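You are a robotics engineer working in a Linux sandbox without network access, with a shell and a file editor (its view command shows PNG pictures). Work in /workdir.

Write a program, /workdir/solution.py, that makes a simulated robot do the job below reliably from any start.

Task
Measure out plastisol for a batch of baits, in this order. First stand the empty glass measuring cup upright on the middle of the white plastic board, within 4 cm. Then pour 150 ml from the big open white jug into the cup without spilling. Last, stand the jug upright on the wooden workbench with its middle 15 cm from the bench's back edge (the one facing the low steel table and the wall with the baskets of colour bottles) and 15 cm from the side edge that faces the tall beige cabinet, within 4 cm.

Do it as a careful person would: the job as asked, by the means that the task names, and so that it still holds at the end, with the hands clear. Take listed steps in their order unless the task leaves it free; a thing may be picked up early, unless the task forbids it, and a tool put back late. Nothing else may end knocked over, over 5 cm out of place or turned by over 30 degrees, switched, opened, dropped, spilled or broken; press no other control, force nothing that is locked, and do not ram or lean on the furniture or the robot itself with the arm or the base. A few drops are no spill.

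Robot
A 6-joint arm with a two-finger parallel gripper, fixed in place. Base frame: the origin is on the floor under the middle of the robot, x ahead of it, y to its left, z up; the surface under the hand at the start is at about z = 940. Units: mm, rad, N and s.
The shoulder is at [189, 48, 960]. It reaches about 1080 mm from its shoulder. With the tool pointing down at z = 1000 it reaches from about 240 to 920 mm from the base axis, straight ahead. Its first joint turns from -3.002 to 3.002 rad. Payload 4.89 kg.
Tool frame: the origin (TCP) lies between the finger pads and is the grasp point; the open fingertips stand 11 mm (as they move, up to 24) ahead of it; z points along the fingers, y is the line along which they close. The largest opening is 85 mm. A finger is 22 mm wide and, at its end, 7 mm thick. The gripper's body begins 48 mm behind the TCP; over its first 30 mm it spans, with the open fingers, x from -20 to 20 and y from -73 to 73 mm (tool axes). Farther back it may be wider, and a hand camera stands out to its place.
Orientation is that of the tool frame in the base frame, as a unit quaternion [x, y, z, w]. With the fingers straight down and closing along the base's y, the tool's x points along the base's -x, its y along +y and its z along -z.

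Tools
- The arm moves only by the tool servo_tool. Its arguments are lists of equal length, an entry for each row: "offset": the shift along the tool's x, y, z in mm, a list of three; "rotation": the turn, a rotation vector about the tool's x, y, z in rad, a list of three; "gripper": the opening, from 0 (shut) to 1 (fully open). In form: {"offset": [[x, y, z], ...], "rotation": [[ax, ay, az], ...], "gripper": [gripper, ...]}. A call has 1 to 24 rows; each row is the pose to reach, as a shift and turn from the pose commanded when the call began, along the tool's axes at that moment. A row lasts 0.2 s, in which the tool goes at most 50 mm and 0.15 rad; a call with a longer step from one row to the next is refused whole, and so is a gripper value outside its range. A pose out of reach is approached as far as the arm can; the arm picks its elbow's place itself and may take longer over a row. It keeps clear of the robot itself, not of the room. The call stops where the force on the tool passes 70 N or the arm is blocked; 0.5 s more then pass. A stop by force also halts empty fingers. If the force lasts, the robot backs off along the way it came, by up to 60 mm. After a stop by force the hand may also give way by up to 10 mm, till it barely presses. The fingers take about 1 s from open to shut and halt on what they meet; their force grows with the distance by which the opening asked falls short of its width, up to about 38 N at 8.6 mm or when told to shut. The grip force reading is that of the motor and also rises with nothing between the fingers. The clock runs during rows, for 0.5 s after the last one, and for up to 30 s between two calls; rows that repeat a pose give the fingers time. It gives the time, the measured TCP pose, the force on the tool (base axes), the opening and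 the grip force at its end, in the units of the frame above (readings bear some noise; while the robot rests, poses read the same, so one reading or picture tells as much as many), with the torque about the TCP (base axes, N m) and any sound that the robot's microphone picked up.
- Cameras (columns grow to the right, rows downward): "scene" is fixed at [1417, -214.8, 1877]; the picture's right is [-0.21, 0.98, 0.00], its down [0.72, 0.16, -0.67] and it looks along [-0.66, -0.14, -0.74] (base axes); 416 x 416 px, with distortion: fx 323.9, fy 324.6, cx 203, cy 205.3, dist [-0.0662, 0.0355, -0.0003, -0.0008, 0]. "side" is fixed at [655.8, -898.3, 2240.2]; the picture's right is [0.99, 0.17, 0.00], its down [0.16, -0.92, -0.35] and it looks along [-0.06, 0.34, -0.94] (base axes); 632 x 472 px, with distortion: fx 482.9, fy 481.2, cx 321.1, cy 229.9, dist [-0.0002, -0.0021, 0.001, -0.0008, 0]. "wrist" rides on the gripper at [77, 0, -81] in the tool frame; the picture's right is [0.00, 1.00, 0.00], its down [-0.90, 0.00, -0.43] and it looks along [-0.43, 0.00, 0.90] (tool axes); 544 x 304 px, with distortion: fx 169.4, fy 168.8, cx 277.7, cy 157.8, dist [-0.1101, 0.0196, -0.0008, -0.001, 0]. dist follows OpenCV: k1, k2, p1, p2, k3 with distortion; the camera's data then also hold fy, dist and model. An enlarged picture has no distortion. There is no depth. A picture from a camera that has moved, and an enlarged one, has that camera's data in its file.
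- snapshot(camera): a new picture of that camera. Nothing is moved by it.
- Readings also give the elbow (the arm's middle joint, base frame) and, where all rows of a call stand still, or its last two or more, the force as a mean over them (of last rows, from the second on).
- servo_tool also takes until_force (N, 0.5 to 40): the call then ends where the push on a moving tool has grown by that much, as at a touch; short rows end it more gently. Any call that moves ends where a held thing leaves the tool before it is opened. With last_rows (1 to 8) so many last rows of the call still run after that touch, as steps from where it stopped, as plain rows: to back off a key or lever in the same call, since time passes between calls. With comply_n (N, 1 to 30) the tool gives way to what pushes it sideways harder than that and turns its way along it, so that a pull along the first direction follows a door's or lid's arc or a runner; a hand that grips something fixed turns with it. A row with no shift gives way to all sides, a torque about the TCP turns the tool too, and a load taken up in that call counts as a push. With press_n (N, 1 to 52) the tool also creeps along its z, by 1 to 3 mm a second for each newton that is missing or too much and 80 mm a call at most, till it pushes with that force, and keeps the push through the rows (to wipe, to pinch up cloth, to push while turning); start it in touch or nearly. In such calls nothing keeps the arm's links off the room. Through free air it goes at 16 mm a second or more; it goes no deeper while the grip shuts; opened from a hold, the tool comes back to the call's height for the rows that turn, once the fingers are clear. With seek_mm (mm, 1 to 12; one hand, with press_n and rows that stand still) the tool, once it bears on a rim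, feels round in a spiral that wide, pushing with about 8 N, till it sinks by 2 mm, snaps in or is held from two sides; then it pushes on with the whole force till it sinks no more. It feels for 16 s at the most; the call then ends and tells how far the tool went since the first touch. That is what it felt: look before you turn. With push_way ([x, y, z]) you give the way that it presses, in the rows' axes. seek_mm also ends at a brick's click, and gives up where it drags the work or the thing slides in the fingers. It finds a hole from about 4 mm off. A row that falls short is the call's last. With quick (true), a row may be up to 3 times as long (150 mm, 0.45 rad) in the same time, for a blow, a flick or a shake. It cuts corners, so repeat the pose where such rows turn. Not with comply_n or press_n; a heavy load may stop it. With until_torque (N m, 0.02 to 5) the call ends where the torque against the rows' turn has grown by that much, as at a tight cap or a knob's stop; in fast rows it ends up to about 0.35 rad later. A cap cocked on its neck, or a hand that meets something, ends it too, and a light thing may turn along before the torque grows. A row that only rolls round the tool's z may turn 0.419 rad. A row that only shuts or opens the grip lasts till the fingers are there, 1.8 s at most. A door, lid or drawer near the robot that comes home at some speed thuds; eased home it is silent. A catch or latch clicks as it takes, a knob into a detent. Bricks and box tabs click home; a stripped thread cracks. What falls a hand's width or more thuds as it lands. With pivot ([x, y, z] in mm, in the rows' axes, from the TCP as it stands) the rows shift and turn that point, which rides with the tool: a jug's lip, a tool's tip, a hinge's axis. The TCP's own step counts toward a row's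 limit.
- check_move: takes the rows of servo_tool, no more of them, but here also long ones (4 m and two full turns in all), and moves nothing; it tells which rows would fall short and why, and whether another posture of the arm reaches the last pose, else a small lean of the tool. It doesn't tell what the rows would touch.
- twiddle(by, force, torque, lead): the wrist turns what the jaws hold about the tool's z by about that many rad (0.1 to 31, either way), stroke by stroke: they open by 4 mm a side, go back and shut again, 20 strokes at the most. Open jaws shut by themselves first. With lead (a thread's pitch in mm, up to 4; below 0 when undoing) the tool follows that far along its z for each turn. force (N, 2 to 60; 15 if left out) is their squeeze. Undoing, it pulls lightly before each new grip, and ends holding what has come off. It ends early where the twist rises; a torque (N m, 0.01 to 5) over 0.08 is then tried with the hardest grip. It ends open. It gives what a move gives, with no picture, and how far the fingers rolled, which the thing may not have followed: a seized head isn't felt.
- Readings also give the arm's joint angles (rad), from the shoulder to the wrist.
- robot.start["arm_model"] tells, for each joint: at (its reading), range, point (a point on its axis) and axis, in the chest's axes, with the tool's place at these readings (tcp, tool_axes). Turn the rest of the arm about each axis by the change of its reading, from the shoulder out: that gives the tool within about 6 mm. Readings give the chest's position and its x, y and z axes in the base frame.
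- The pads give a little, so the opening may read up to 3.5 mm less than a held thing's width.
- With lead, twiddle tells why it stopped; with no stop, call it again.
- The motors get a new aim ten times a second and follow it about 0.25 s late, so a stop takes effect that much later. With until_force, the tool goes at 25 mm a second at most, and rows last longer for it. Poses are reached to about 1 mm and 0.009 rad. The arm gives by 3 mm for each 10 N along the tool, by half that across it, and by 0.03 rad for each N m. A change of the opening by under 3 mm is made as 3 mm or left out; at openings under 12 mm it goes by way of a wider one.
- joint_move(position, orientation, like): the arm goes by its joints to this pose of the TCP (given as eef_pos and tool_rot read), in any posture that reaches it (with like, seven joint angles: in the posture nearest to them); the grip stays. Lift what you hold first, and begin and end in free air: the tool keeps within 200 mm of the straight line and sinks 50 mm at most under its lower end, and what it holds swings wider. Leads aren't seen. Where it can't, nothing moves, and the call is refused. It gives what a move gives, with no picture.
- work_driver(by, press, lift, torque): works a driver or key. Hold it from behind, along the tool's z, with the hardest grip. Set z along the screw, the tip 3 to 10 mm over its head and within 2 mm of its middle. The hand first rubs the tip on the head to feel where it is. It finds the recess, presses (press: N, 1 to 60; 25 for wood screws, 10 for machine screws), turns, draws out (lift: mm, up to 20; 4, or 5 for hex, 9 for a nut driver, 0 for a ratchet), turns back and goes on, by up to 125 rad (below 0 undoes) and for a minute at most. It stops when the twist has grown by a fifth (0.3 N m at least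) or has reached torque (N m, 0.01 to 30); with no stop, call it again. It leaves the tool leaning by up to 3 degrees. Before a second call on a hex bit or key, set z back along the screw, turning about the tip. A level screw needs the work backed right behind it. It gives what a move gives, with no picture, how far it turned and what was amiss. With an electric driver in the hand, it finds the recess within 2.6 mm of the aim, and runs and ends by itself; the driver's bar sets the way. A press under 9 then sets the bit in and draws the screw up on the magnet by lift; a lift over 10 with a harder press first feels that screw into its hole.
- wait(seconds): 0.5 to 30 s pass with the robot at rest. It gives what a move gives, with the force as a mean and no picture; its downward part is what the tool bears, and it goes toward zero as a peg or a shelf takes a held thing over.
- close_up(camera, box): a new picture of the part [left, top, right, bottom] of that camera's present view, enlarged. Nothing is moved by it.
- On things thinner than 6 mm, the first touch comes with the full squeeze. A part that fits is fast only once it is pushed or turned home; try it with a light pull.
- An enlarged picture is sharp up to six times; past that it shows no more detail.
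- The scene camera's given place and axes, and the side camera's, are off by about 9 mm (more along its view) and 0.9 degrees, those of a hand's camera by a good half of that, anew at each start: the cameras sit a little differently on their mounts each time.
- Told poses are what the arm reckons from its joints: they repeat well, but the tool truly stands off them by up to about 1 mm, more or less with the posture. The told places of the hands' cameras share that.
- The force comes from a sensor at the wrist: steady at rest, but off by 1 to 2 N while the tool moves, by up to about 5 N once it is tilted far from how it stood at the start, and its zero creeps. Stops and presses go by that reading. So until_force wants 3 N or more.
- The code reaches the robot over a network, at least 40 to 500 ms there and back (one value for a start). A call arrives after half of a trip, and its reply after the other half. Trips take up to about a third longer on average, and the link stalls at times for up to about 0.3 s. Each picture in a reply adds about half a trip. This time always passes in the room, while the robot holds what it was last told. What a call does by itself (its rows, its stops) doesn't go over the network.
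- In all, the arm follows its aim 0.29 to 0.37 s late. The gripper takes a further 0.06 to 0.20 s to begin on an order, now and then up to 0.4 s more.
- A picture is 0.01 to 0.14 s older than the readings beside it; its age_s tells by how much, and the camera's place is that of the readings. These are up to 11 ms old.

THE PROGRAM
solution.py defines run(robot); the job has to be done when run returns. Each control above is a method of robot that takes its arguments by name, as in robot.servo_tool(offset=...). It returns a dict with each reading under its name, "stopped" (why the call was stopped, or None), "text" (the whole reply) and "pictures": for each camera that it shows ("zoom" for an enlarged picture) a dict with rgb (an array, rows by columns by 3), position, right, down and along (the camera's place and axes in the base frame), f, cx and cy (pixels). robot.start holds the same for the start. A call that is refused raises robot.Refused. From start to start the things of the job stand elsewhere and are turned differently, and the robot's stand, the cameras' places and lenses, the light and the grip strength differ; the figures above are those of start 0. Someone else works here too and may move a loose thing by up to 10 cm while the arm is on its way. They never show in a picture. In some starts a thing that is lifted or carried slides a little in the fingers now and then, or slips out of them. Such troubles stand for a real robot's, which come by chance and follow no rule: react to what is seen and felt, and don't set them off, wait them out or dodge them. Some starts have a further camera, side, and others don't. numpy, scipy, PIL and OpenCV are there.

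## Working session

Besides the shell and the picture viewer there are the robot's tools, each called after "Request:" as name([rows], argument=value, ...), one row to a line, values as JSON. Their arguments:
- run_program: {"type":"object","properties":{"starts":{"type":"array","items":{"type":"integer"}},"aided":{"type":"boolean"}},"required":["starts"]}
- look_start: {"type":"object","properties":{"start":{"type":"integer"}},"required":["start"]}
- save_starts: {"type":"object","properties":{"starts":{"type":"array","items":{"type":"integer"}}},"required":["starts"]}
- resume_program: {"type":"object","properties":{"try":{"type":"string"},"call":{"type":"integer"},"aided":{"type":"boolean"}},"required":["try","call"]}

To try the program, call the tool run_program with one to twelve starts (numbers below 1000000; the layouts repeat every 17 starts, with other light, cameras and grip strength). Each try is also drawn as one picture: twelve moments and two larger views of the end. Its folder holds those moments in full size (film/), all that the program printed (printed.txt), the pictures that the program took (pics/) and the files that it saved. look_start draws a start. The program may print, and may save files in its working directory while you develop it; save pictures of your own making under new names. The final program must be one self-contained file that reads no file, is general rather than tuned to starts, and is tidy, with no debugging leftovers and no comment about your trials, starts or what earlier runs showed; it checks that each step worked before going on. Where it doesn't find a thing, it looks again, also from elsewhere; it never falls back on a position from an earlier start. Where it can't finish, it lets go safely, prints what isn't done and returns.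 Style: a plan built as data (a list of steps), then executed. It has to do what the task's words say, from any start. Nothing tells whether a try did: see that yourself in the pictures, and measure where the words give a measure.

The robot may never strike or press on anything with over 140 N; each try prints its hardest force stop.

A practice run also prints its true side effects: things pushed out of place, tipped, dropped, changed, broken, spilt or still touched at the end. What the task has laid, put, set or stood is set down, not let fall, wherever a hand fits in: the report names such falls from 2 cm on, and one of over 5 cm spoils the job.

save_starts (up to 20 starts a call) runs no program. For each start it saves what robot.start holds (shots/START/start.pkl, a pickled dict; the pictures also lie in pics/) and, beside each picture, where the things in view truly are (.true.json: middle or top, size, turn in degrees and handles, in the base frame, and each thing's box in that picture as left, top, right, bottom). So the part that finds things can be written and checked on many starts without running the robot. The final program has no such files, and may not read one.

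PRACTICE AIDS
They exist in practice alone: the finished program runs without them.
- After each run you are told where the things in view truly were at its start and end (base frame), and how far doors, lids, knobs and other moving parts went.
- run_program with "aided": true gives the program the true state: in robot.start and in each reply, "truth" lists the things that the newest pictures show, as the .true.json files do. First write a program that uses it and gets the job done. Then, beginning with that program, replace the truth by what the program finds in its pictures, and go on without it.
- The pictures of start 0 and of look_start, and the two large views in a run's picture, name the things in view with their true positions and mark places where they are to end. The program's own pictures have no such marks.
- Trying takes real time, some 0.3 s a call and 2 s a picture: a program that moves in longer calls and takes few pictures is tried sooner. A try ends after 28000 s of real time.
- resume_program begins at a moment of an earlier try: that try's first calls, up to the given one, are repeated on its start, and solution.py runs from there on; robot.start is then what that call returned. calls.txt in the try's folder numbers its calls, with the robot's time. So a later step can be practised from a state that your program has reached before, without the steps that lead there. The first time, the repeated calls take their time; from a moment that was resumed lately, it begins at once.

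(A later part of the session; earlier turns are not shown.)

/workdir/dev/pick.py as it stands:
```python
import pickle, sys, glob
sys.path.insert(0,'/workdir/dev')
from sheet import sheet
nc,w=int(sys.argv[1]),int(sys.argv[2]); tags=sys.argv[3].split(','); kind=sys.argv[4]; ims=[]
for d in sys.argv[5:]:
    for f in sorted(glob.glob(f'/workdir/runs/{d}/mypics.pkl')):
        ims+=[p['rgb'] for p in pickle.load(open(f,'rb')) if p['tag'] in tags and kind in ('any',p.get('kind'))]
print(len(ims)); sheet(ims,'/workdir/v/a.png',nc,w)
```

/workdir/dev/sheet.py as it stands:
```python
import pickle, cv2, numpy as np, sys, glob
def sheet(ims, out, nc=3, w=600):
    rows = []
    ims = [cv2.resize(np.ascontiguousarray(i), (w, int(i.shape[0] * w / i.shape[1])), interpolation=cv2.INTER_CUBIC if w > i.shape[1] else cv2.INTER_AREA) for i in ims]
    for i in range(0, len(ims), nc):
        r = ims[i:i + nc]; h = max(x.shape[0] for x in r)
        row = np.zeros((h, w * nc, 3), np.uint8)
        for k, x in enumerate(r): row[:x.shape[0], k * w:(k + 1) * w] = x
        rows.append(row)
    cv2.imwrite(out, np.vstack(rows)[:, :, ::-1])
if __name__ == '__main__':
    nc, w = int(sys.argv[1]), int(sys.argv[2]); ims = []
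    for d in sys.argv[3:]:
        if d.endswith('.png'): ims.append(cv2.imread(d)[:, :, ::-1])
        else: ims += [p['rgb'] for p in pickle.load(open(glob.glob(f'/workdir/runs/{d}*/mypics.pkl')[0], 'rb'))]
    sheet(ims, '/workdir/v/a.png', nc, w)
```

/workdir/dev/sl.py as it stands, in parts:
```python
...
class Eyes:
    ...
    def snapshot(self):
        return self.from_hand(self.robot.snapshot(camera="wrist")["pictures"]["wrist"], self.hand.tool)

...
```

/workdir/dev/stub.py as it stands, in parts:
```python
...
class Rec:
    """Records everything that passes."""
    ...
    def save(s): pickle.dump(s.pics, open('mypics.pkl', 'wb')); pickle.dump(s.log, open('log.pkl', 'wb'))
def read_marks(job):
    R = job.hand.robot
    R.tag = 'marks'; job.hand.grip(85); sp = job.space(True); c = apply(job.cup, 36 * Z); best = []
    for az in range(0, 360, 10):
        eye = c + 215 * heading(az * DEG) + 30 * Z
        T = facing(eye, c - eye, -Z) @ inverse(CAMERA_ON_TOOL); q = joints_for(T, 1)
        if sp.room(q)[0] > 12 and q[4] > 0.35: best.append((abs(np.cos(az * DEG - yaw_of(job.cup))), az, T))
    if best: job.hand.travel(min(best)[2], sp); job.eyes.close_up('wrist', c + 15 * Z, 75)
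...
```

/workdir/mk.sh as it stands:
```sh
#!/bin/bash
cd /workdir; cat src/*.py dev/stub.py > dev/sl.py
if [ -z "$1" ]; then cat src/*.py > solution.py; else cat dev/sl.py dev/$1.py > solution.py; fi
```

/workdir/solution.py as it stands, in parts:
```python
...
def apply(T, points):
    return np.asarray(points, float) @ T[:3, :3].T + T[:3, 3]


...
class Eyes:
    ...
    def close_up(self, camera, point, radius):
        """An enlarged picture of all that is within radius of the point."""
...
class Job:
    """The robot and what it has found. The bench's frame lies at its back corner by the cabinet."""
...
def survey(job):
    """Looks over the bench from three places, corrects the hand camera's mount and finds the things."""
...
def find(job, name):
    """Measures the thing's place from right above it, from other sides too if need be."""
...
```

View /workdir/v/a.png

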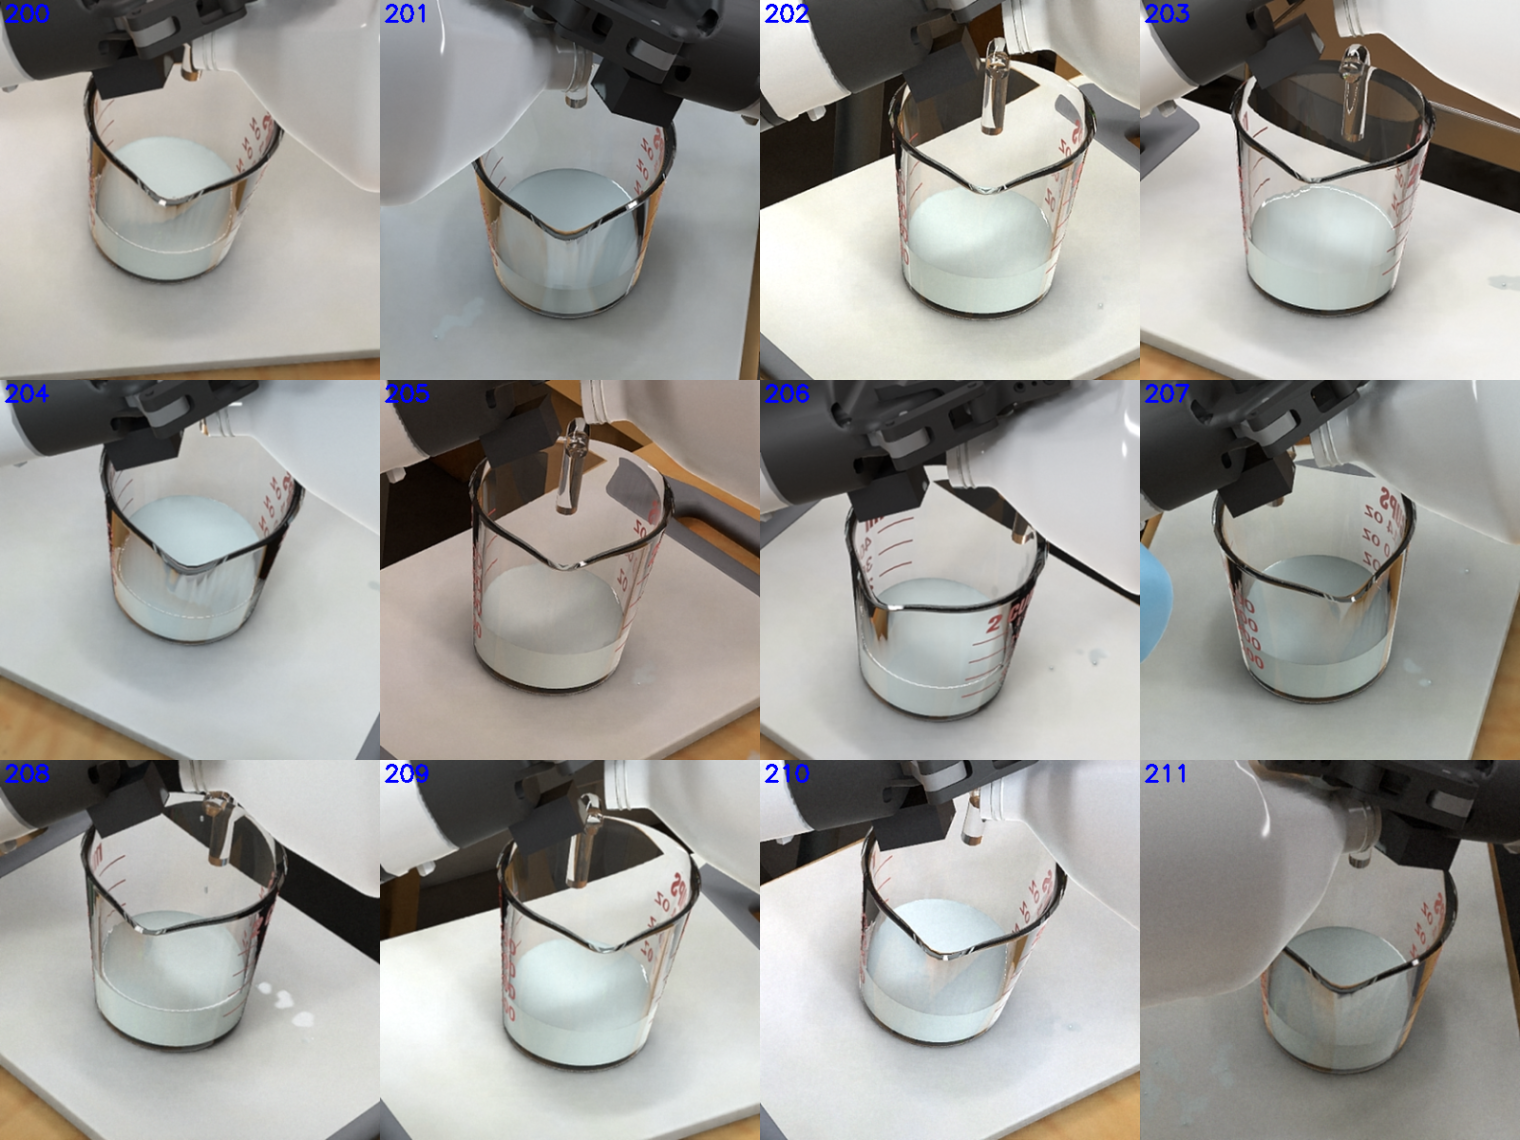

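View /workdir/v/b.png

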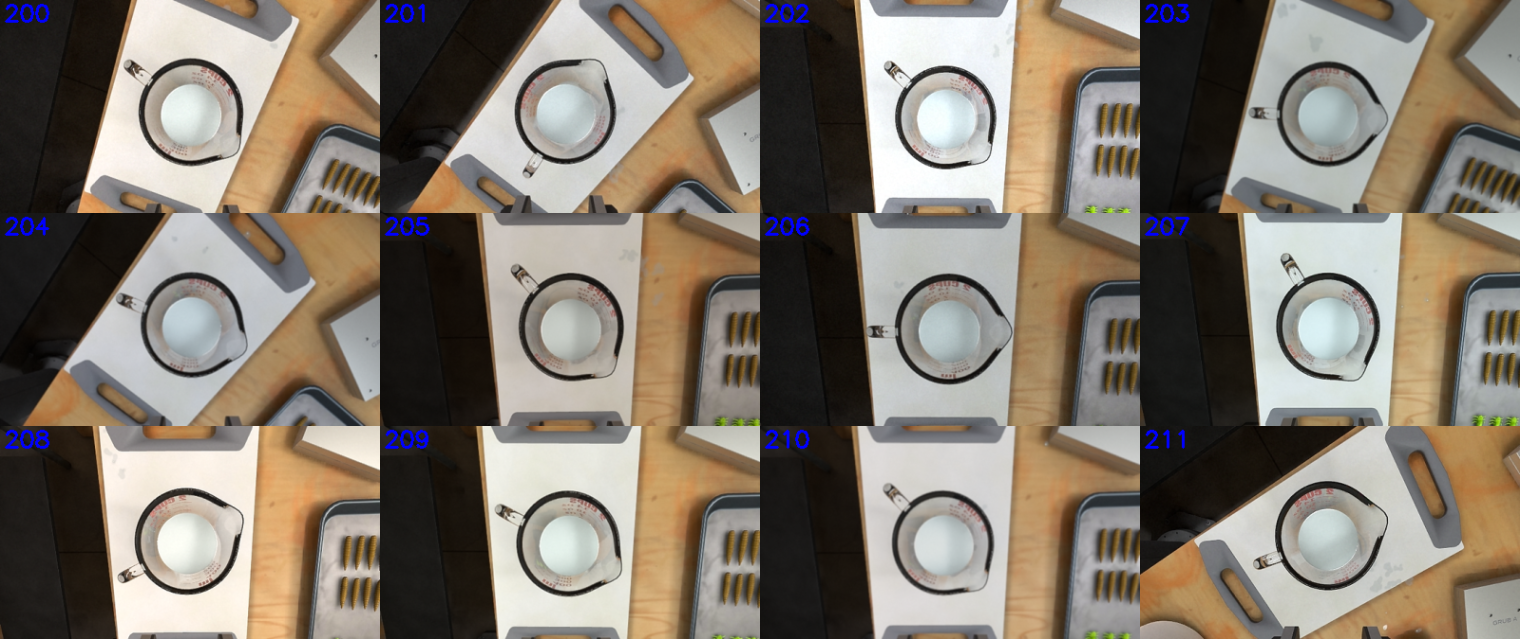

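```bash
cd /workdir && cp solution.py /tmp/final_v4.py && cat > dev/d7.py <<'E'
# ---- development: measures the level at the end of an earlier try
def run(robot):
    R = Rec(robot); job = Job(R); job.surveys = 3
    try:
        survey(job); find(job, 'cup'); R.tag = 'end'; job.eyes.close_up('scene', apply(job.cup, 50 * Z), 108); R.pics[-1].update(cup=job.cup)
        read_marks(job); R.pics[-1].update(cup=job.cup, mount=job.eyes.mount)
    finally: R.save()
E
./mk.sh d7; for d in runs/059_*; do echo $d $(tail -1 $d/calls.txt); done; cat dev/data.py
```

```text
runs/059_start200 131 186.6 s joint_move
runs/059_start201 150 207.1 s joint_move
runs/059_start202 112 162.9 s joint_move
runs/059_start203 133 185.6 s joint_move
runs/059_start204 132 182.1 s joint_move
runs/059_start205 117 166.5 s joint_move
runs/059_start206 124 187.5 s joint_move
runs/059_start207 112 173.8 s joint_move
runs/059_start208 117 159.6 s joint_move
runs/059_start209 124 193.1 s joint_move
runs/059_start210 109 220.9 s joint_move
runs/059_start211 128 171.9 s joint_move
import pickle, glob, sys
sys.path.insert(0,'/workdir/dev')
from sl import *
from sheet import sheet
def runs(*pats):
    for p in pats:
        for f in sorted(glob.glob(f'/workdir/runs/{p}*/mypics.pkl')): yield f.split('/')[-2].replace('_start','/'), pickle.load(open(f,'rb'))
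def dots(im, px, col=(255,0,0), r=0):
    for u,v in np.reshape(px,(-1,2)): cv2.circle(im,(int(round(u)),int(round(v))),r,col,-1)
np.set_printoptions(suppress=True, precision=1, linewidth=200)
def ortho(v,c,half,n):
    g=np.linspace(-half,half,n); pts=apply(c,np.stack(np.broadcast_arrays(g[None,:],-g[:,None],0*g[:,None]),-1)); px=v.project(pts).astype(np.float32)
    return cv2.remap(v.rgb,px[...,0],px[...,1],cv2.INTER_LINEAR).astype(np.uint8)
def wv(p,M=np.eye(4)): return View(p,p['T']@M@inverse(p['T']),p['T'],p['opening'])
MID=np.array([450.,-450,940])
```

Request:
resume_program(try="059_start200", call=131)

```text
start 200: the program crashed; ended at 187 s after 0 calls; force stops 0; side effects: none; picture: runs/060_start200/film.png
truly, at the start (base frame, mm): measuring cup middle [320.0, -450.0, 998.0], turned 0.0 degrees; white board top [730.0, -322.0, 950.0], turned 0.0 degrees; plastisol jug middle [395.0, -292.0, 1084.0], turned -98.0 degrees; workbench top top [720.0, -580.0, 940.0], turned 0.0 degrees; black stonefly middle [339.0, -656.0, 947.0], turned 50.0 degrees
truly, at the end (base frame, mm): measuring cup middle [736.0, -318.0, 1009.0], turned -108.0 degrees; white board top [730.0, -322.0, 950.0], turned 0.0 degrees; plastisol jug middle [376.0, -358.0, 1084.0], turned -152.0 degrees; workbench top top [720.0, -580.0, 940.0], turned 0.0 degrees
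Traceback (most recent call last):
  File "solution.py", line 1598, in run
    R = Rec(robot); job = Job(R); job.surveys = 3
                          ~~~^^^
  File "solution.py", line 954, in __init__
    self.watcher = View(robot.start["pictures"]["scene"]).eye
                        ~~~~~~~~~~~~~~~~~~~~~~~^^^^^^^^^
KeyError: 'scene'
```

```bash
cd /workdir && cat > dev/d7.py <<'E'
# ---- development: measures the level at the end of an earlier try
def run(robot):
    R = Rec(robot); R.start = dict(robot.start, pictures={c: robot.snapshot(camera=c)['pictures'][c] for c in ('scene', 'wrist')})
    job = Job(R); job.surveys = 3
    try:
        survey(job); find(job, 'cup'); R.tag = 'end'; job.eyes.close_up('scene', apply(job.cup, 50 * Z), 108); R.pics[-1].update(cup=job.cup)
        read_marks(job); R.pics[-1].update(cup=job.cup, mount=job.eyes.mount)
    finally: R.save()
E
./mk.sh d7
```

```text
(no output)
```

Request:
resume_program(try="059_start200", call=131)

```text
start 200: the program ran to its end; ended at 221 s after 24 calls; force stops 0; side effects: none; picture: runs/061_start200/film.png
truly, at the start (base frame, mm): measuring cup middle [320.0, -450.0, 998.0], turned 0.0 degrees; white board top [730.0, -322.0, 950.0], turned 0.0 degrees; plastisol jug middle [395.0, -292.0, 1084.0], turned -98.0 degrees; workbench top top [720.0, -580.0, 940.0], turned 0.0 degrees; black stonefly middle [339.0, -656.0, 947.0], turned 50.0 degrees
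truly, at the end (base frame, mm): measuring cup middle [736.0, -318.0, 1009.0], turned -108.0 degrees; white board top [730.0, -322.0, 950.0], turned 0.0 degrees; plastisol jug middle [376.0, -358.0, 1084.0], turned -152.0 degrees; workbench top top [720.0, -580.0, 940.0], turned 0.0 degrees; plastic board middle [730.0, -322.0, 945.0], turned 0.0 degrees; olive grub middle [658.0, -593.0, 949.0], turned 3.0 degrees; olive grub middle [724.0, -588.0, 949.0], turned 3.0 degrees; lime stonefly middle [560.0, -595.0, 948.0]; olive grub middle [656.0, -612.0, 949.0], turned 2.0 degrees; olive grub middle [724.0, -607.0, 949.0], turned 0.0 degrees; olive grub middle [657.0, -632.0, 949.0], turned 4.0 degrees; olive grub middle [724.0, -627.0, 949.0], turned 3.0 degrees; lime stonefly middle [557.0, -626.0, 948.0]; olive grub middle [653.0, -652.0, 949.0], turned 1.0 degrees; olive grub middle [723.0, -647.0, 949.0], turned 1.0 degrees; mould top middle [910.0, -575.0, 963.0], turned -18.0 degrees
```

Request:
resume_program(try="059_start201", call=150)

```text
start 201: the program ran to its end; ended at 236 s after 23 calls; force stops 0; side effects: none; picture: runs/062_start201/film.png
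truly, at the start (base frame, mm): measuring cup middle [270.0, -500.0, 998.0], turned 0.0 degrees; white board top [680.0, -372.0, 950.0], turned 0.0 degrees; plastisol jug middle [261.0, -323.0, 1084.0], turned -10.0 degrees; workbench top top [670.0, -630.0, 940.0], turned 0.0 degrees
truly, at the end (base frame, mm): measuring cup middle [671.0, -369.0, 1009.0], turned 6.0 degrees; white board top [680.0, -372.0, 950.0], turned 0.0 degrees; plastisol jug middle [333.0, -405.0, 1084.0], turned -150.0 degrees; workbench top top [670.0, -630.0, 940.0], turned 0.0 degrees; plastic board middle [680.0, -372.0, 945.0], turned 0.0 degrees; olive grub middle [674.0, -638.0, 949.0], turned 3.0 degrees; olive grub middle [608.0, -643.0, 949.0], turned 3.0 degrees; olive grub middle [674.0, -657.0, 949.0], turned 0.0 degrees; olive grub middle [606.0, -662.0, 949.0], turned 2.0 degrees; mould top middle [860.0, -625.0, 963.0], turned -18.0 degrees; grub mould middle [860.0, -625.0, 954.0], turned -18.0 degrees; mould top middle [1037.0, -457.0, 960.0], turned 12.0 degrees; olive grub middle [674.0, -677.0, 949.0], turned 3.0 degrees; lime stonefly middle [510.0, -645.0, 948.0]; stonefly mould middle [1037.0, -457.0, 952.0], turned 12.0 degrees; olive grub middle [607.0, -682.0, 949.0], turned 4.0 degrees
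```

Request:
resume_program(try="059_start202", call=112)

```text
start 202: the program ran to its end; ended at 197 s after 24 calls; force stops 0; side effects: none; picture: runs/063_start202/film.png
truly, at the start (base frame, mm): measuring cup middle [370.0, -500.0, 998.0], turned 0.0 degrees; white board top [780.0, -372.0, 950.0], turned 0.0 degrees; plastisol jug middle [424.0, -345.0, 1084.0], turned 83.0 degrees; workbench top top [770.0, -630.0, 940.0], turned 0.0 degrees
truly, at the end (base frame, mm): measuring cup middle [787.0, -369.0, 1009.0], turned -133.0 degrees; white board top [780.0, -372.0, 950.0], turned 0.0 degrees; plastisol jug middle [432.0, -408.0, 1084.0], turned -164.0 degrees; workbench top top [770.0, -630.0, 940.0], turned 0.0 degrees; plastic board middle [780.0, -372.0, 945.0], turned 0.0 degrees; olive grub middle [708.0, -643.0, 949.0], turned 3.0 degrees; olive grub middle [774.0, -638.0, 949.0], turned 3.0 degrees; lime stonefly middle [610.0, -645.0, 948.0]; olive grub middle [706.0, -662.0, 949.0], turned 2.0 degrees; olive grub middle [774.0, -657.0, 949.0], turned 0.0 degrees; olive grub middle [707.0, -682.0, 949.0], turned 4.0 degrees; olive grub middle [774.0, -677.0, 949.0], turned 3.0 degrees; lime stonefly middle [607.0, -676.0, 948.0]; olive grub middle [703.0, -702.0, 949.0], turned 1.0 degrees; olive grub middle [773.0, -697.0, 949.0], turned 1.0 degrees; mould top middle [960.0, -625.0, 963.0], turned -18.0 degrees
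```

Request:
resume_program(try="059_start203", call=133)

```text
start 203: the program ran to its end; ended at 215 s after 23 calls; force stops 0; side effects: none; picture: runs/064_start203/film.png
truly, at the start (base frame, mm): measuring cup middle [296.0, -515.0, 998.0], turned 0.0 degrees; white board top [730.0, -372.0, 950.0], turned 0.0 degrees; plastisol jug middle [388.0, -343.0, 1084.0], turned -94.0 degrees; workbench top top [720.0, -630.0, 940.0], turned 0.0 degrees; brown stonefly middle [392.0, -700.0, 947.0], turned 170.0 degrees
truly, at the end (base frame, mm): measuring cup middle [724.0, -365.0, 1009.0], turned -73.0 degrees; white board top [730.0, -372.0, 950.0], turned 0.0 degrees; plastisol jug middle [382.0, -404.0, 1084.0], turned -151.0 degrees; workbench top top [720.0, -630.0, 940.0], turned 0.0 degrees; plastic board middle [730.0, -372.0, 945.0], turned 0.0 degrees; olive grub middle [724.0, -638.0, 949.0], turned 3.0 degrees; olive grub middle [658.0, -643.0, 949.0], turned 3.0 degrees; olive grub middle [724.0, -657.0, 949.0], turned 0.0 degrees; olive grub middle [656.0, -662.0, 949.0], turned 2.0 degrees; lime stonefly middle [560.0, -645.0, 948.0]; mould top middle [910.0, -625.0, 963.0], turned -18.0 degrees; olive grub middle [724.0, -677.0, 949.0], turned 3.0 degrees; grub mould middle [910.0, -625.0, 954.0], turned -18.0 degrees; olive grub middle [657.0, -682.0, 949.0], turned 4.0 degrees; mould top middle [1087.0, -457.0, 960.0], turned 12.0 degrees; olive grub middle [723.0, -697.0, 949.0], turned 1.0 degrees
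```

Request:
resume_program(try="059_start204", call=132)

```text
start 204: the program ran to its end; ended at 211 s after 23 calls; force stops 0; side effects: none; picture: runs/065_start204/film.png
truly, at the start (base frame, mm): measuring cup middle [270.0, -500.0, 998.0], turned 0.0 degrees; white board top [680.0, -372.0, 950.0], turned 0.0 degrees; plastisol jug middle [261.0, -314.0, 1084.0], turned 4.0 degrees; workbench top top [670.0, -630.0, 940.0], turned 0.0 degrees
truly, at the end (base frame, mm): measuring cup middle [680.0, -363.0, 1009.0], turned -72.0 degrees; white board top [680.0, -372.0, 950.0], turned 0.0 degrees; plastisol jug middle [330.0, -402.0, 1084.0], turned -151.0 degrees; workbench top top [670.0, -630.0, 940.0], turned 0.0 degrees; plastic board middle [680.0, -372.0, 945.0], turned 0.0 degrees; olive grub middle [674.0, -638.0, 949.0], turned 3.0 degrees; olive grub middle [608.0, -643.0, 949.0], turned 3.0 degrees; olive grub middle [674.0, -657.0, 949.0], turned 0.0 degrees; olive grub middle [606.0, -662.0, 949.0], turned 2.0 degrees; mould top middle [860.0, -625.0, 963.0], turned -18.0 degrees; grub mould middle [860.0, -625.0, 954.0], turned -18.0 degrees; olive grub middle [674.0, -677.0, 949.0], turned 3.0 degrees; lime stonefly middle [510.0, -645.0, 948.0]; olive grub middle [607.0, -682.0, 949.0], turned 4.0 degrees; mould top middle [1037.0, -457.0, 960.0], turned 12.0 degrees; stonefly mould middle [1037.0, -457.0, 952.0], turned 12.0 degrees
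```

Request:
resume_program(try="059_start205", call=117)

```text
start 205: the program ran to its end; ended at 198 s after 24 calls; force stops 0; side effects: none; picture: runs/066_start205/film.png
truly, at the start (base frame, mm): measuring cup middle [320.0, -500.0, 998.0], turned 0.0 degrees; white board top [730.0, -372.0, 950.0], turned 0.0 degrees; plastisol jug middle [400.0, -326.0, 1084.0], turned -15.0 degrees; workbench top top [720.0, -630.0, 940.0], turned 0.0 degrees
truly, at the end (base frame, mm): measuring cup middle [739.0, -368.0, 1009.0], turned -137.0 degrees; white board top [730.0, -372.0, 950.0], turned 0.0 degrees; plastisol jug middle [382.0, -405.0, 1084.0], turned -164.0 degrees; workbench top top [720.0, -630.0, 940.0], turned 0.0 degrees; plastic board middle [730.0, -372.0, 945.0], turned 0.0 degrees; olive grub middle [658.0, -643.0, 949.0], turned 3.0 degrees; olive grub middle [724.0, -638.0, 949.0], turned 3.0 degrees; lime stonefly middle [560.0, -645.0, 948.0]; olive grub middle [656.0, -662.0, 949.0], turned 2.0 degrees; olive grub middle [724.0, -657.0, 949.0], turned 0.0 degrees; olive grub middle [657.0, -682.0, 949.0], turned 4.0 degrees; olive grub middle [724.0, -677.0, 949.0], turned 3.0 degrees; lime stonefly middle [557.0, -676.0, 948.0]; olive grub middle [653.0, -702.0, 949.0], turned 1.0 degrees; olive grub middle [723.0, -697.0, 949.0], turned 1.0 degrees; mould top middle [910.0, -625.0, 963.0], turned -18.0 degrees
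```

Request:
resume_program(try="059_start206", call=124)

```text
start 206: the program ran to its end; ended at 220 s after 23 calls; force stops 0; side effects: none; picture: runs/067_start206/film.png
truly, at the start (base frame, mm): measuring cup middle [370.0, -500.0, 998.0], turned 0.0 degrees; white board top [780.0, -372.0, 950.0], turned 0.0 degrees; plastisol jug middle [387.0, -324.0, 1084.0], turned 7.0 degrees; workbench top top [770.0, -630.0, 940.0], turned 0.0 degrees
truly, at the end (base frame, mm): measuring cup middle [779.0, -365.0, 1009.0], turned -90.0 degrees; white board top [780.0, -372.0, 950.0], turned 0.0 degrees; plastisol jug middle [432.0, -403.0, 1084.0], turned -164.0 degrees; workbench top top [770.0, -630.0, 940.0], turned 0.0 degrees; plastic board middle [780.0, -372.0, 945.0], turned 0.0 degrees; olive grub middle [708.0, -643.0, 949.0], turned 3.0 degrees; olive grub middle [774.0, -638.0, 949.0], turned 3.0 degrees; lime stonefly middle [610.0, -645.0, 948.0]; olive grub middle [706.0, -662.0, 949.0], turned 2.0 degrees; olive grub middle [774.0, -657.0, 949.0], turned 0.0 degrees; olive grub middle [707.0, -682.0, 949.0], turned 4.0 degrees; olive grub middle [774.0, -677.0, 949.0], turned 3.0 degrees; lime stonefly middle [607.0, -676.0, 948.0]; olive grub middle [703.0, -702.0, 949.0], turned 1.0 degrees; olive grub middle [773.0, -697.0, 949.0], turned 1.0 degrees; mould top middle [960.0, -625.0, 963.0], turned -18.0 degrees
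```

Request:
resume_program(try="059_start207", call=112)

```text
start 207: the program ran to its end; ended at 208 s after 24 calls; force stops 0; side effects: none; picture: runs/068_start207/film.png
truly, at the start (base frame, mm): measuring cup middle [370.0, -550.0, 998.0], turned 0.0 degrees; white board top [780.0, -422.0, 950.0], turned 0.0 degrees; plastisol jug middle [394.0, -376.0, 1084.0], turned 7.0 degrees; workbench top top [770.0, -680.0, 940.0], turned 0.0 degrees
truly, at the end (base frame, mm): measuring cup middle [788.0, -419.0, 1009.0], turned -148.0 degrees; white board top [780.0, -422.0, 950.0], turned 0.0 degrees; plastisol jug middle [432.0, -456.0, 1084.0], turned -165.0 degrees; workbench top top [770.0, -680.0, 940.0], turned 0.0 degrees; plastic board middle [780.0, -422.0, 945.0], turned 0.0 degrees; olive grub middle [708.0, -693.0, 949.0], turned 3.0 degrees; olive grub middle [774.0, -688.0, 949.0], turned 3.0 degrees; lime stonefly middle [610.0, -695.0, 948.0]; olive grub middle [706.0, -712.0, 949.0], turned 2.0 degrees; olive grub middle [774.0, -707.0, 949.0], turned 0.0 degrees; olive grub middle [707.0, -732.0, 949.0], turned 4.0 degrees; olive grub middle [774.0, -727.0, 949.0], turned 3.0 degrees; lime stonefly middle [607.0, -726.0, 948.0]; olive grub middle [773.0, -747.0, 949.0], turned 1.0 degrees; mould top middle [960.0, -675.0, 963.0], turned -18.0 degrees; olive grub middle [703.0, -752.0, 949.0], turned 1.0 degrees
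```

Request:
resume_program(try="059_start208", call=117)

```text
start 208: the program ran to its end; ended at 194 s after 25 calls; force stops 0; side effects: none; picture: runs/069_start208/film.png
truly, at the start (base frame, mm): measuring cup middle [370.0, -500.0, 998.0], turned 0.0 degrees; white board top [780.0, -372.0, 950.0], turned 0.0 degrees; plastisol jug middle [364.0, -325.0, 1084.0], turned -77.0 degrees; workbench top top [770.0, -630.0, 940.0], turned 0.0 degrees; packet of beads middle [-262.0, -444.0, 1479.0], turned 90.0 degrees; parts cabinet row seven fourth drawer middle [-283.0, -514.0, 1487.0], slid to 0.0 (shut 0.0, open 112.0); parts cabinet row seven third drawer middle [-283.0, -585.0, 1487.0], slid to 0.0 (shut 0.0, open 112.0); parts cabinet row seven fifth drawer middle [-283.0, -444.0, 1487.0], slid to -0.0 (shut 0.0, open 112.0); parts cabinet row seven second drawer middle [-283.0, -656.0, 1487.0], slid to 0.0 (shut 0.0, open 112.0); parts cabinet row six fourth drawer middle [-283.0, -514.0, 1549.0], slid to 0.0 (shut 0.0, open 112.0); parts cabinet row six third drawer middle [-283.0, -585.0, 1549.0], slid to 0.0 (shut 0.0, open 112.0); parts cabinet row six fifth drawer middle [-283.0, -444.0, 1549.0], slid to 0.0 (shut 0.0, open 112.0)
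truly, at the end (base frame, mm): measuring cup middle [780.0, -364.0, 1009.0], turned -63.0 degrees; white board top [780.0, -372.0, 950.0], turned 0.0 degrees; plastisol jug middle [433.0, -405.0, 1084.0], turned -165.0 degrees; workbench top top [770.0, -630.0, 940.0], turned 0.0 degrees; plastic board middle [780.0, -372.0, 945.0], turned 0.0 degrees; olive grub middle [774.0, -638.0, 949.0], turned 3.0 degrees; olive grub middle [708.0, -643.0, 949.0], turned 3.0 degrees; olive grub middle [774.0, -657.0, 949.0], turned 0.0 degrees; olive grub middle [706.0, -662.0, 949.0], turned 2.0 degrees; lime stonefly middle [610.0, -645.0, 948.0]; olive grub middle [774.0, -677.0, 949.0], turned 3.0 degrees; mould top middle [960.0, -625.0, 963.0], turned -18.0 degrees; grub mould middle [960.0, -625.0, 954.0], turned -18.0 degrees; olive grub middle [707.0, -682.0, 949.0], turned 4.0 degrees; olive grub middle [773.0, -697.0, 949.0], turned 1.0 degrees; lime stonefly middle [607.0, -676.0, 948.0]
truly, parts that move: parts cabinet row seven fourth drawer slides from 0 (shut) to 112 (open) mm: 0 at the start, 0 to 0 on the way, 0 at the end; parts cabinet row seven third drawer slides from 0 (shut) to 112 (open) mm: 0 at the start, 0 to 0 on the way, 0 at the end; parts cabinet row seven fifth drawer slides from 0 (shut) to 112 (open) mm: -0 at the start, -0 to -0 on the way, -0 at the end; parts cabinet row seven second drawer slides from 0 (shut) to 112 (open) mm: 0 at the start, 0 to 0 on the way, 0 at the end; parts cabinet row six fourth drawer slides from 0 (shut) to 112 (open) mm: 0 at the start, 0 to 0 on the way, 0 at the end; parts cabinet row six third drawer slides from 0 (shut) to 112 (open) mm: 0 at the start, 0 to 0 on the way, 0 at the end; parts cabinet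 row six fifth drawer slides from 0 (shut) to 112 (open) mm: 0 at the start, 0 to 0 on the way, 0 at the end
```

Request:
resume_program(try="059_start209", call=124)

```text
start 209: the program ran to its end; ended at 230 s after 25 calls; force stops 0; side effects: none; picture: runs/070_start209/film.png
truly, at the start (base frame, mm): measuring cup middle [320.0, -550.0, 998.0], turned 0.0 degrees; white board top [730.0, -422.0, 950.0], turned 0.0 degrees; plastisol jug middle [349.0, -374.0, 1084.0], turned -93.0 degrees; workbench top top [720.0, -680.0, 940.0], turned 0.0 degrees
truly, at the end (base frame, mm): measuring cup middle [734.0, -416.0, 1009.0], turned -118.0 degrees; white board top [730.0, -422.0, 950.0], turned 0.0 degrees; plastisol jug middle [382.0, -452.0, 1084.0], turned -165.0 degrees; workbench top top [720.0, -680.0, 940.0], turned 0.0 degrees; plastic board middle [730.0, -422.0, 945.0], turned 0.0 degrees; olive grub middle [658.0, -693.0, 949.0], turned 3.0 degrees; olive grub middle [724.0, -688.0, 949.0], turned 3.0 degrees; lime stonefly middle [560.0, -695.0, 948.0]; olive grub middle [656.0, -712.0, 949.0], turned 2.0 degrees; olive grub middle [724.0, -707.0, 949.0], turned 0.0 degrees; olive grub middle [657.0, -732.0, 949.0], turned 4.0 degrees; lime stonefly middle [557.0, -726.0, 948.0]; olive grub middle [724.0, -727.0, 949.0], turned 3.0 degrees; olive grub middle [653.0, -752.0, 949.0], turned 1.0 degrees; olive grub middle [723.0, -747.0, 949.0], turned 1.0 degrees; lime stonefly middle [557.0, -754.0, 948.0]
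```

Request:
resume_program(try="059_start210", call=109)

```text
start 210: the program ran to its end; ended at 264 s after 23 calls; force stops 0; side effects: none; picture: runs/071_start210/film.png
truly, at the start (base frame, mm): measuring cup middle [320.0, -500.0, 998.0], turned 0.0 degrees; white board top [730.0, -372.0, 950.0], turned 0.0 degrees; plastisol jug middle [407.0, -336.0, 1084.0], turned 3.0 degrees; workbench top top [720.0, -630.0, 940.0], turned 0.0 degrees
truly, at the end (base frame, mm): measuring cup middle [737.0, -367.0, 1009.0], turned -136.0 degrees; white board top [730.0, -372.0, 950.0], turned 0.0 degrees; plastisol jug middle [386.0, -406.0, 1084.0], turned -165.0 degrees; workbench top top [720.0, -630.0, 940.0], turned 0.0 degrees; plastic board middle [730.0, -372.0, 945.0], turned 0.0 degrees; olive grub middle [658.0, -643.0, 949.0], turned 3.0 degrees; olive grub middle [724.0, -638.0, 949.0], turned 3.0 degrees; lime stonefly middle [560.0, -645.0, 948.0]; olive grub middle [656.0, -662.0, 949.0], turned 2.0 degrees; olive grub middle [724.0, -657.0, 949.0], turned 0.0 degrees; olive grub middle [657.0, -682.0, 949.0], turned 4.0 degrees; lime stonefly middle [557.0, -676.0, 948.0]; olive grub middle [724.0, -677.0, 949.0], turned 3.0 degrees; olive grub middle [653.0, -702.0, 949.0], turned 1.0 degrees; olive grub middle [723.0, -697.0, 949.0], turned 1.0 degrees; lime stonefly middle [557.0, -704.0, 948.0]
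```

Request:
resume_program(try="059_start211", call=128)

```text
start 211: the program ran to its end; ended at 205 s after 26 calls; force stops 0; side effects: none; picture: runs/072_start211/film.png
truly, at the start (base frame, mm): measuring cup middle [270.0, -450.0, 998.0], turned 0.0 degrees; white board top [680.0, -322.0, 950.0], turned 0.0 degrees; plastisol jug middle [287.0, -286.0, 1084.0], turned 17.0 degrees; workbench top top [670.0, -580.0, 940.0], turned 0.0 degrees
truly, at the end (base frame, mm): measuring cup middle [660.0, -313.0, 1009.0], turned -11.0 degrees; white board top [680.0, -322.0, 950.0], turned 0.0 degrees; plastisol jug middle [334.0, -356.0, 1084.0], turned -135.0 degrees; workbench top top [670.0, -580.0, 940.0], turned 0.0 degrees; plastic board middle [680.0, -322.0, 945.0], turned 0.0 degrees; olive grub middle [608.0, -593.0, 949.0], turned 3.0 degrees; olive grub middle [674.0, -588.0, 949.0], turned 3.0 degrees; olive grub middle [606.0, -612.0, 949.0], turned 2.0 degrees; olive grub middle [674.0, -607.0, 949.0], turned 0.0 degrees; lime stonefly middle [510.0, -595.0, 948.0]; olive grub middle [607.0, -632.0, 949.0], turned 4.0 degrees; olive grub middle [674.0, -627.0, 949.0], turned 3.0 degrees; olive grub middle [603.0, -652.0, 949.0], turned 1.0 degrees; olive grub middle [673.0, -647.0, 949.0], turned 1.0 degrees; lime stonefly middle [507.0, -626.0, 948.0]; olive grub middle [673.0, -666.0, 949.0], turned 4.0 degrees
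```

```bash
cd /workdir && ./mk.sh && cmp solution.py /tmp/final_v4.py && echo restored; cd dev && python mk.py 06 07
```

```text
restored
061/200 149; 062/201 83; 063/202 137; 064/203 69; 065/204 114; 066/205 137; 067/206 131; 068/207 0; 069/208 146; 070/209 146; 071/210 145; 072/211 143; 
```

View /workdir/v/m.png

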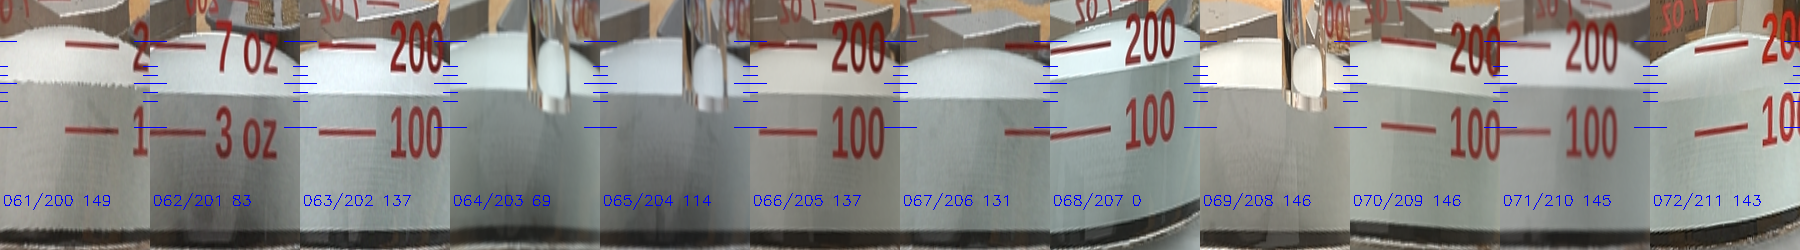

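```bash
cd /workdir/dev && python pick.py 3 600 marks any '06[1-9]*' '07*'
```

```text
12
```

View /workdir/v/a.png

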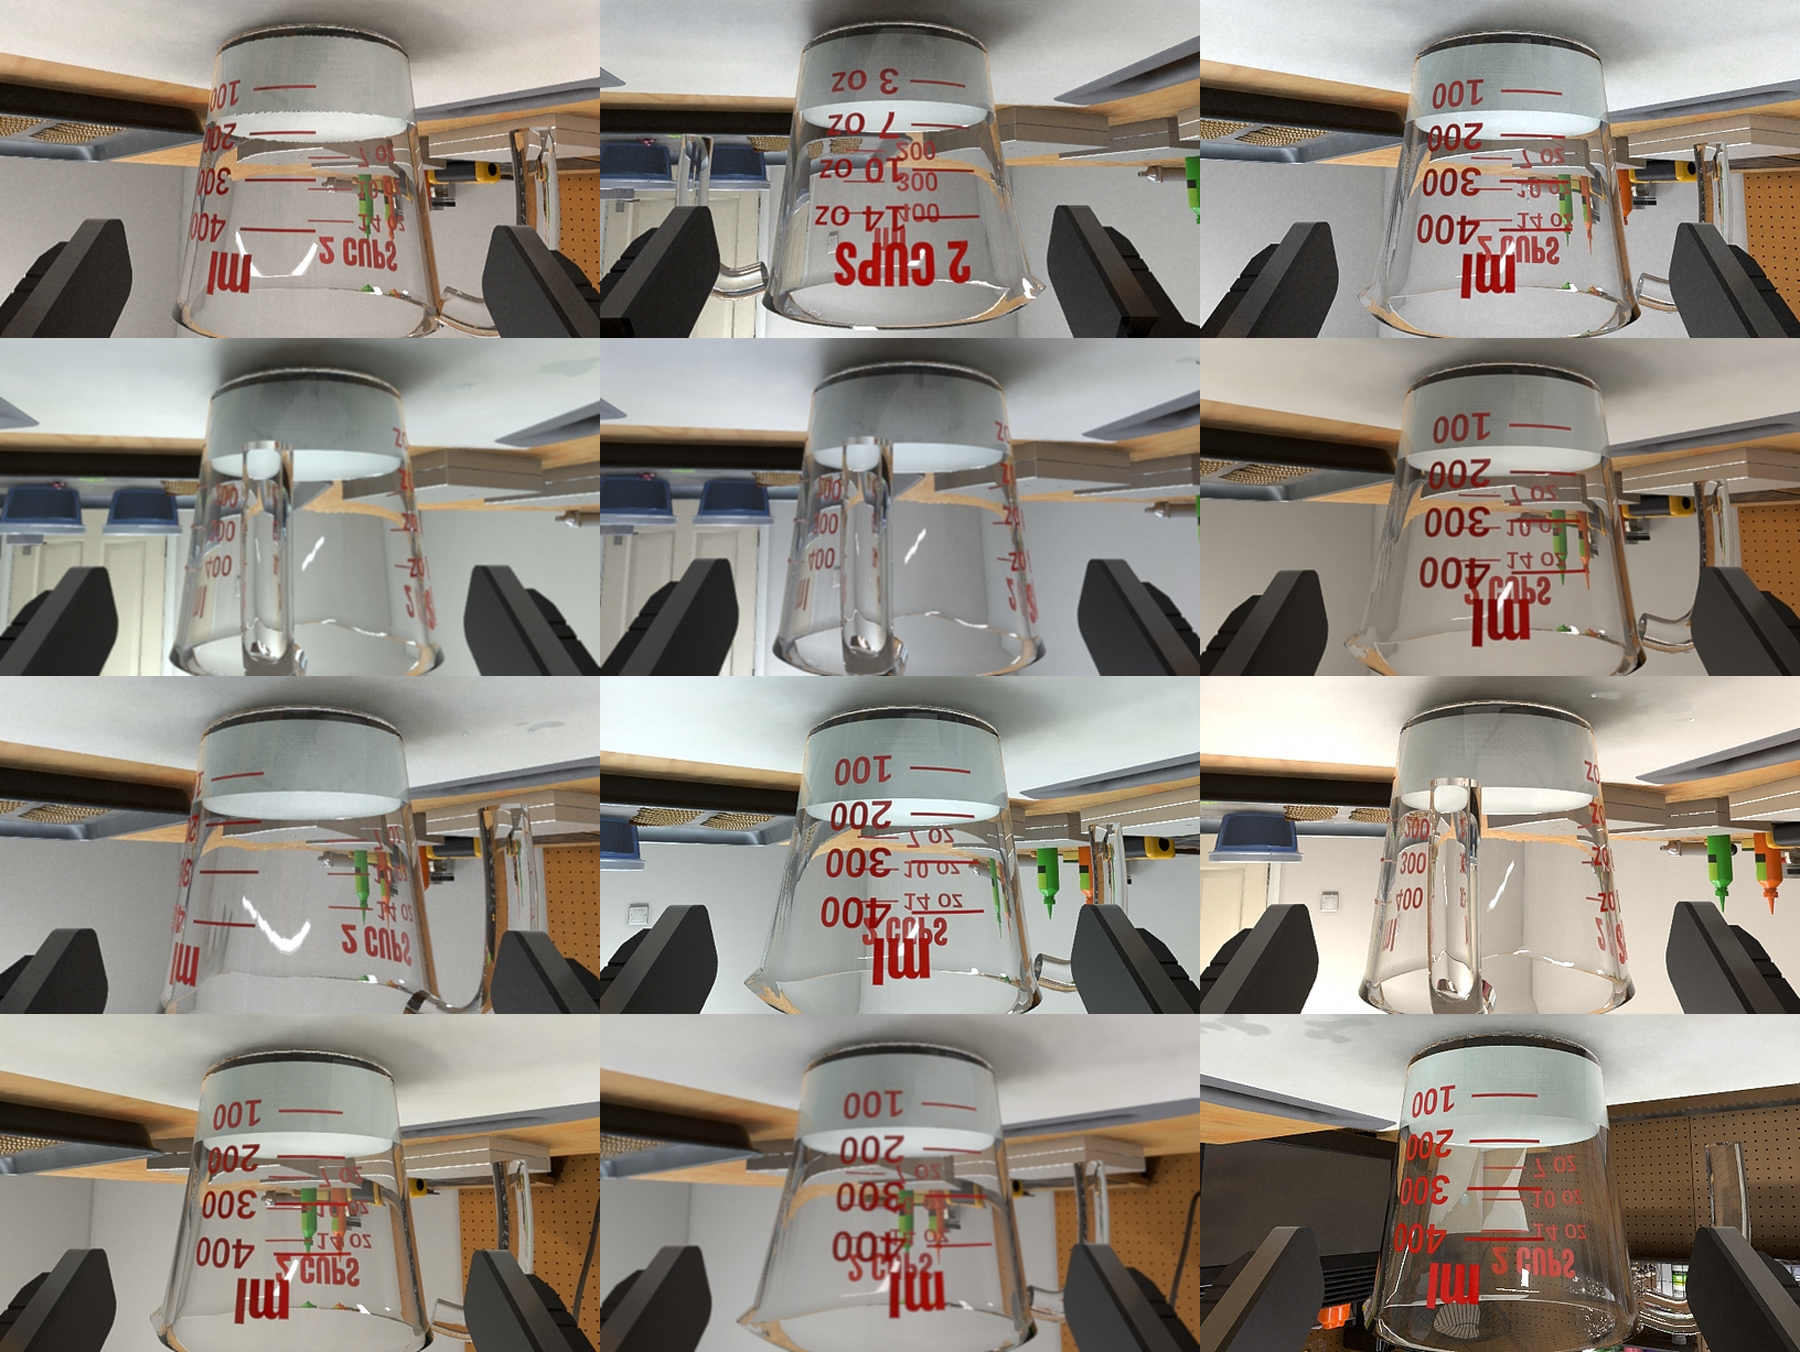

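```bash
cd /workdir && python -c "
import cv2,numpy as np
m=cv2.imread('v/m.png'); m=np.vstack([m[:,:900],m[:,900:]]); cv2.imwrite('v/m2.png',cv2.resize(m,None,fx=2,fy=2,interpolation=cv2.INTER_CUBIC))"
```

```text
(no output)
```

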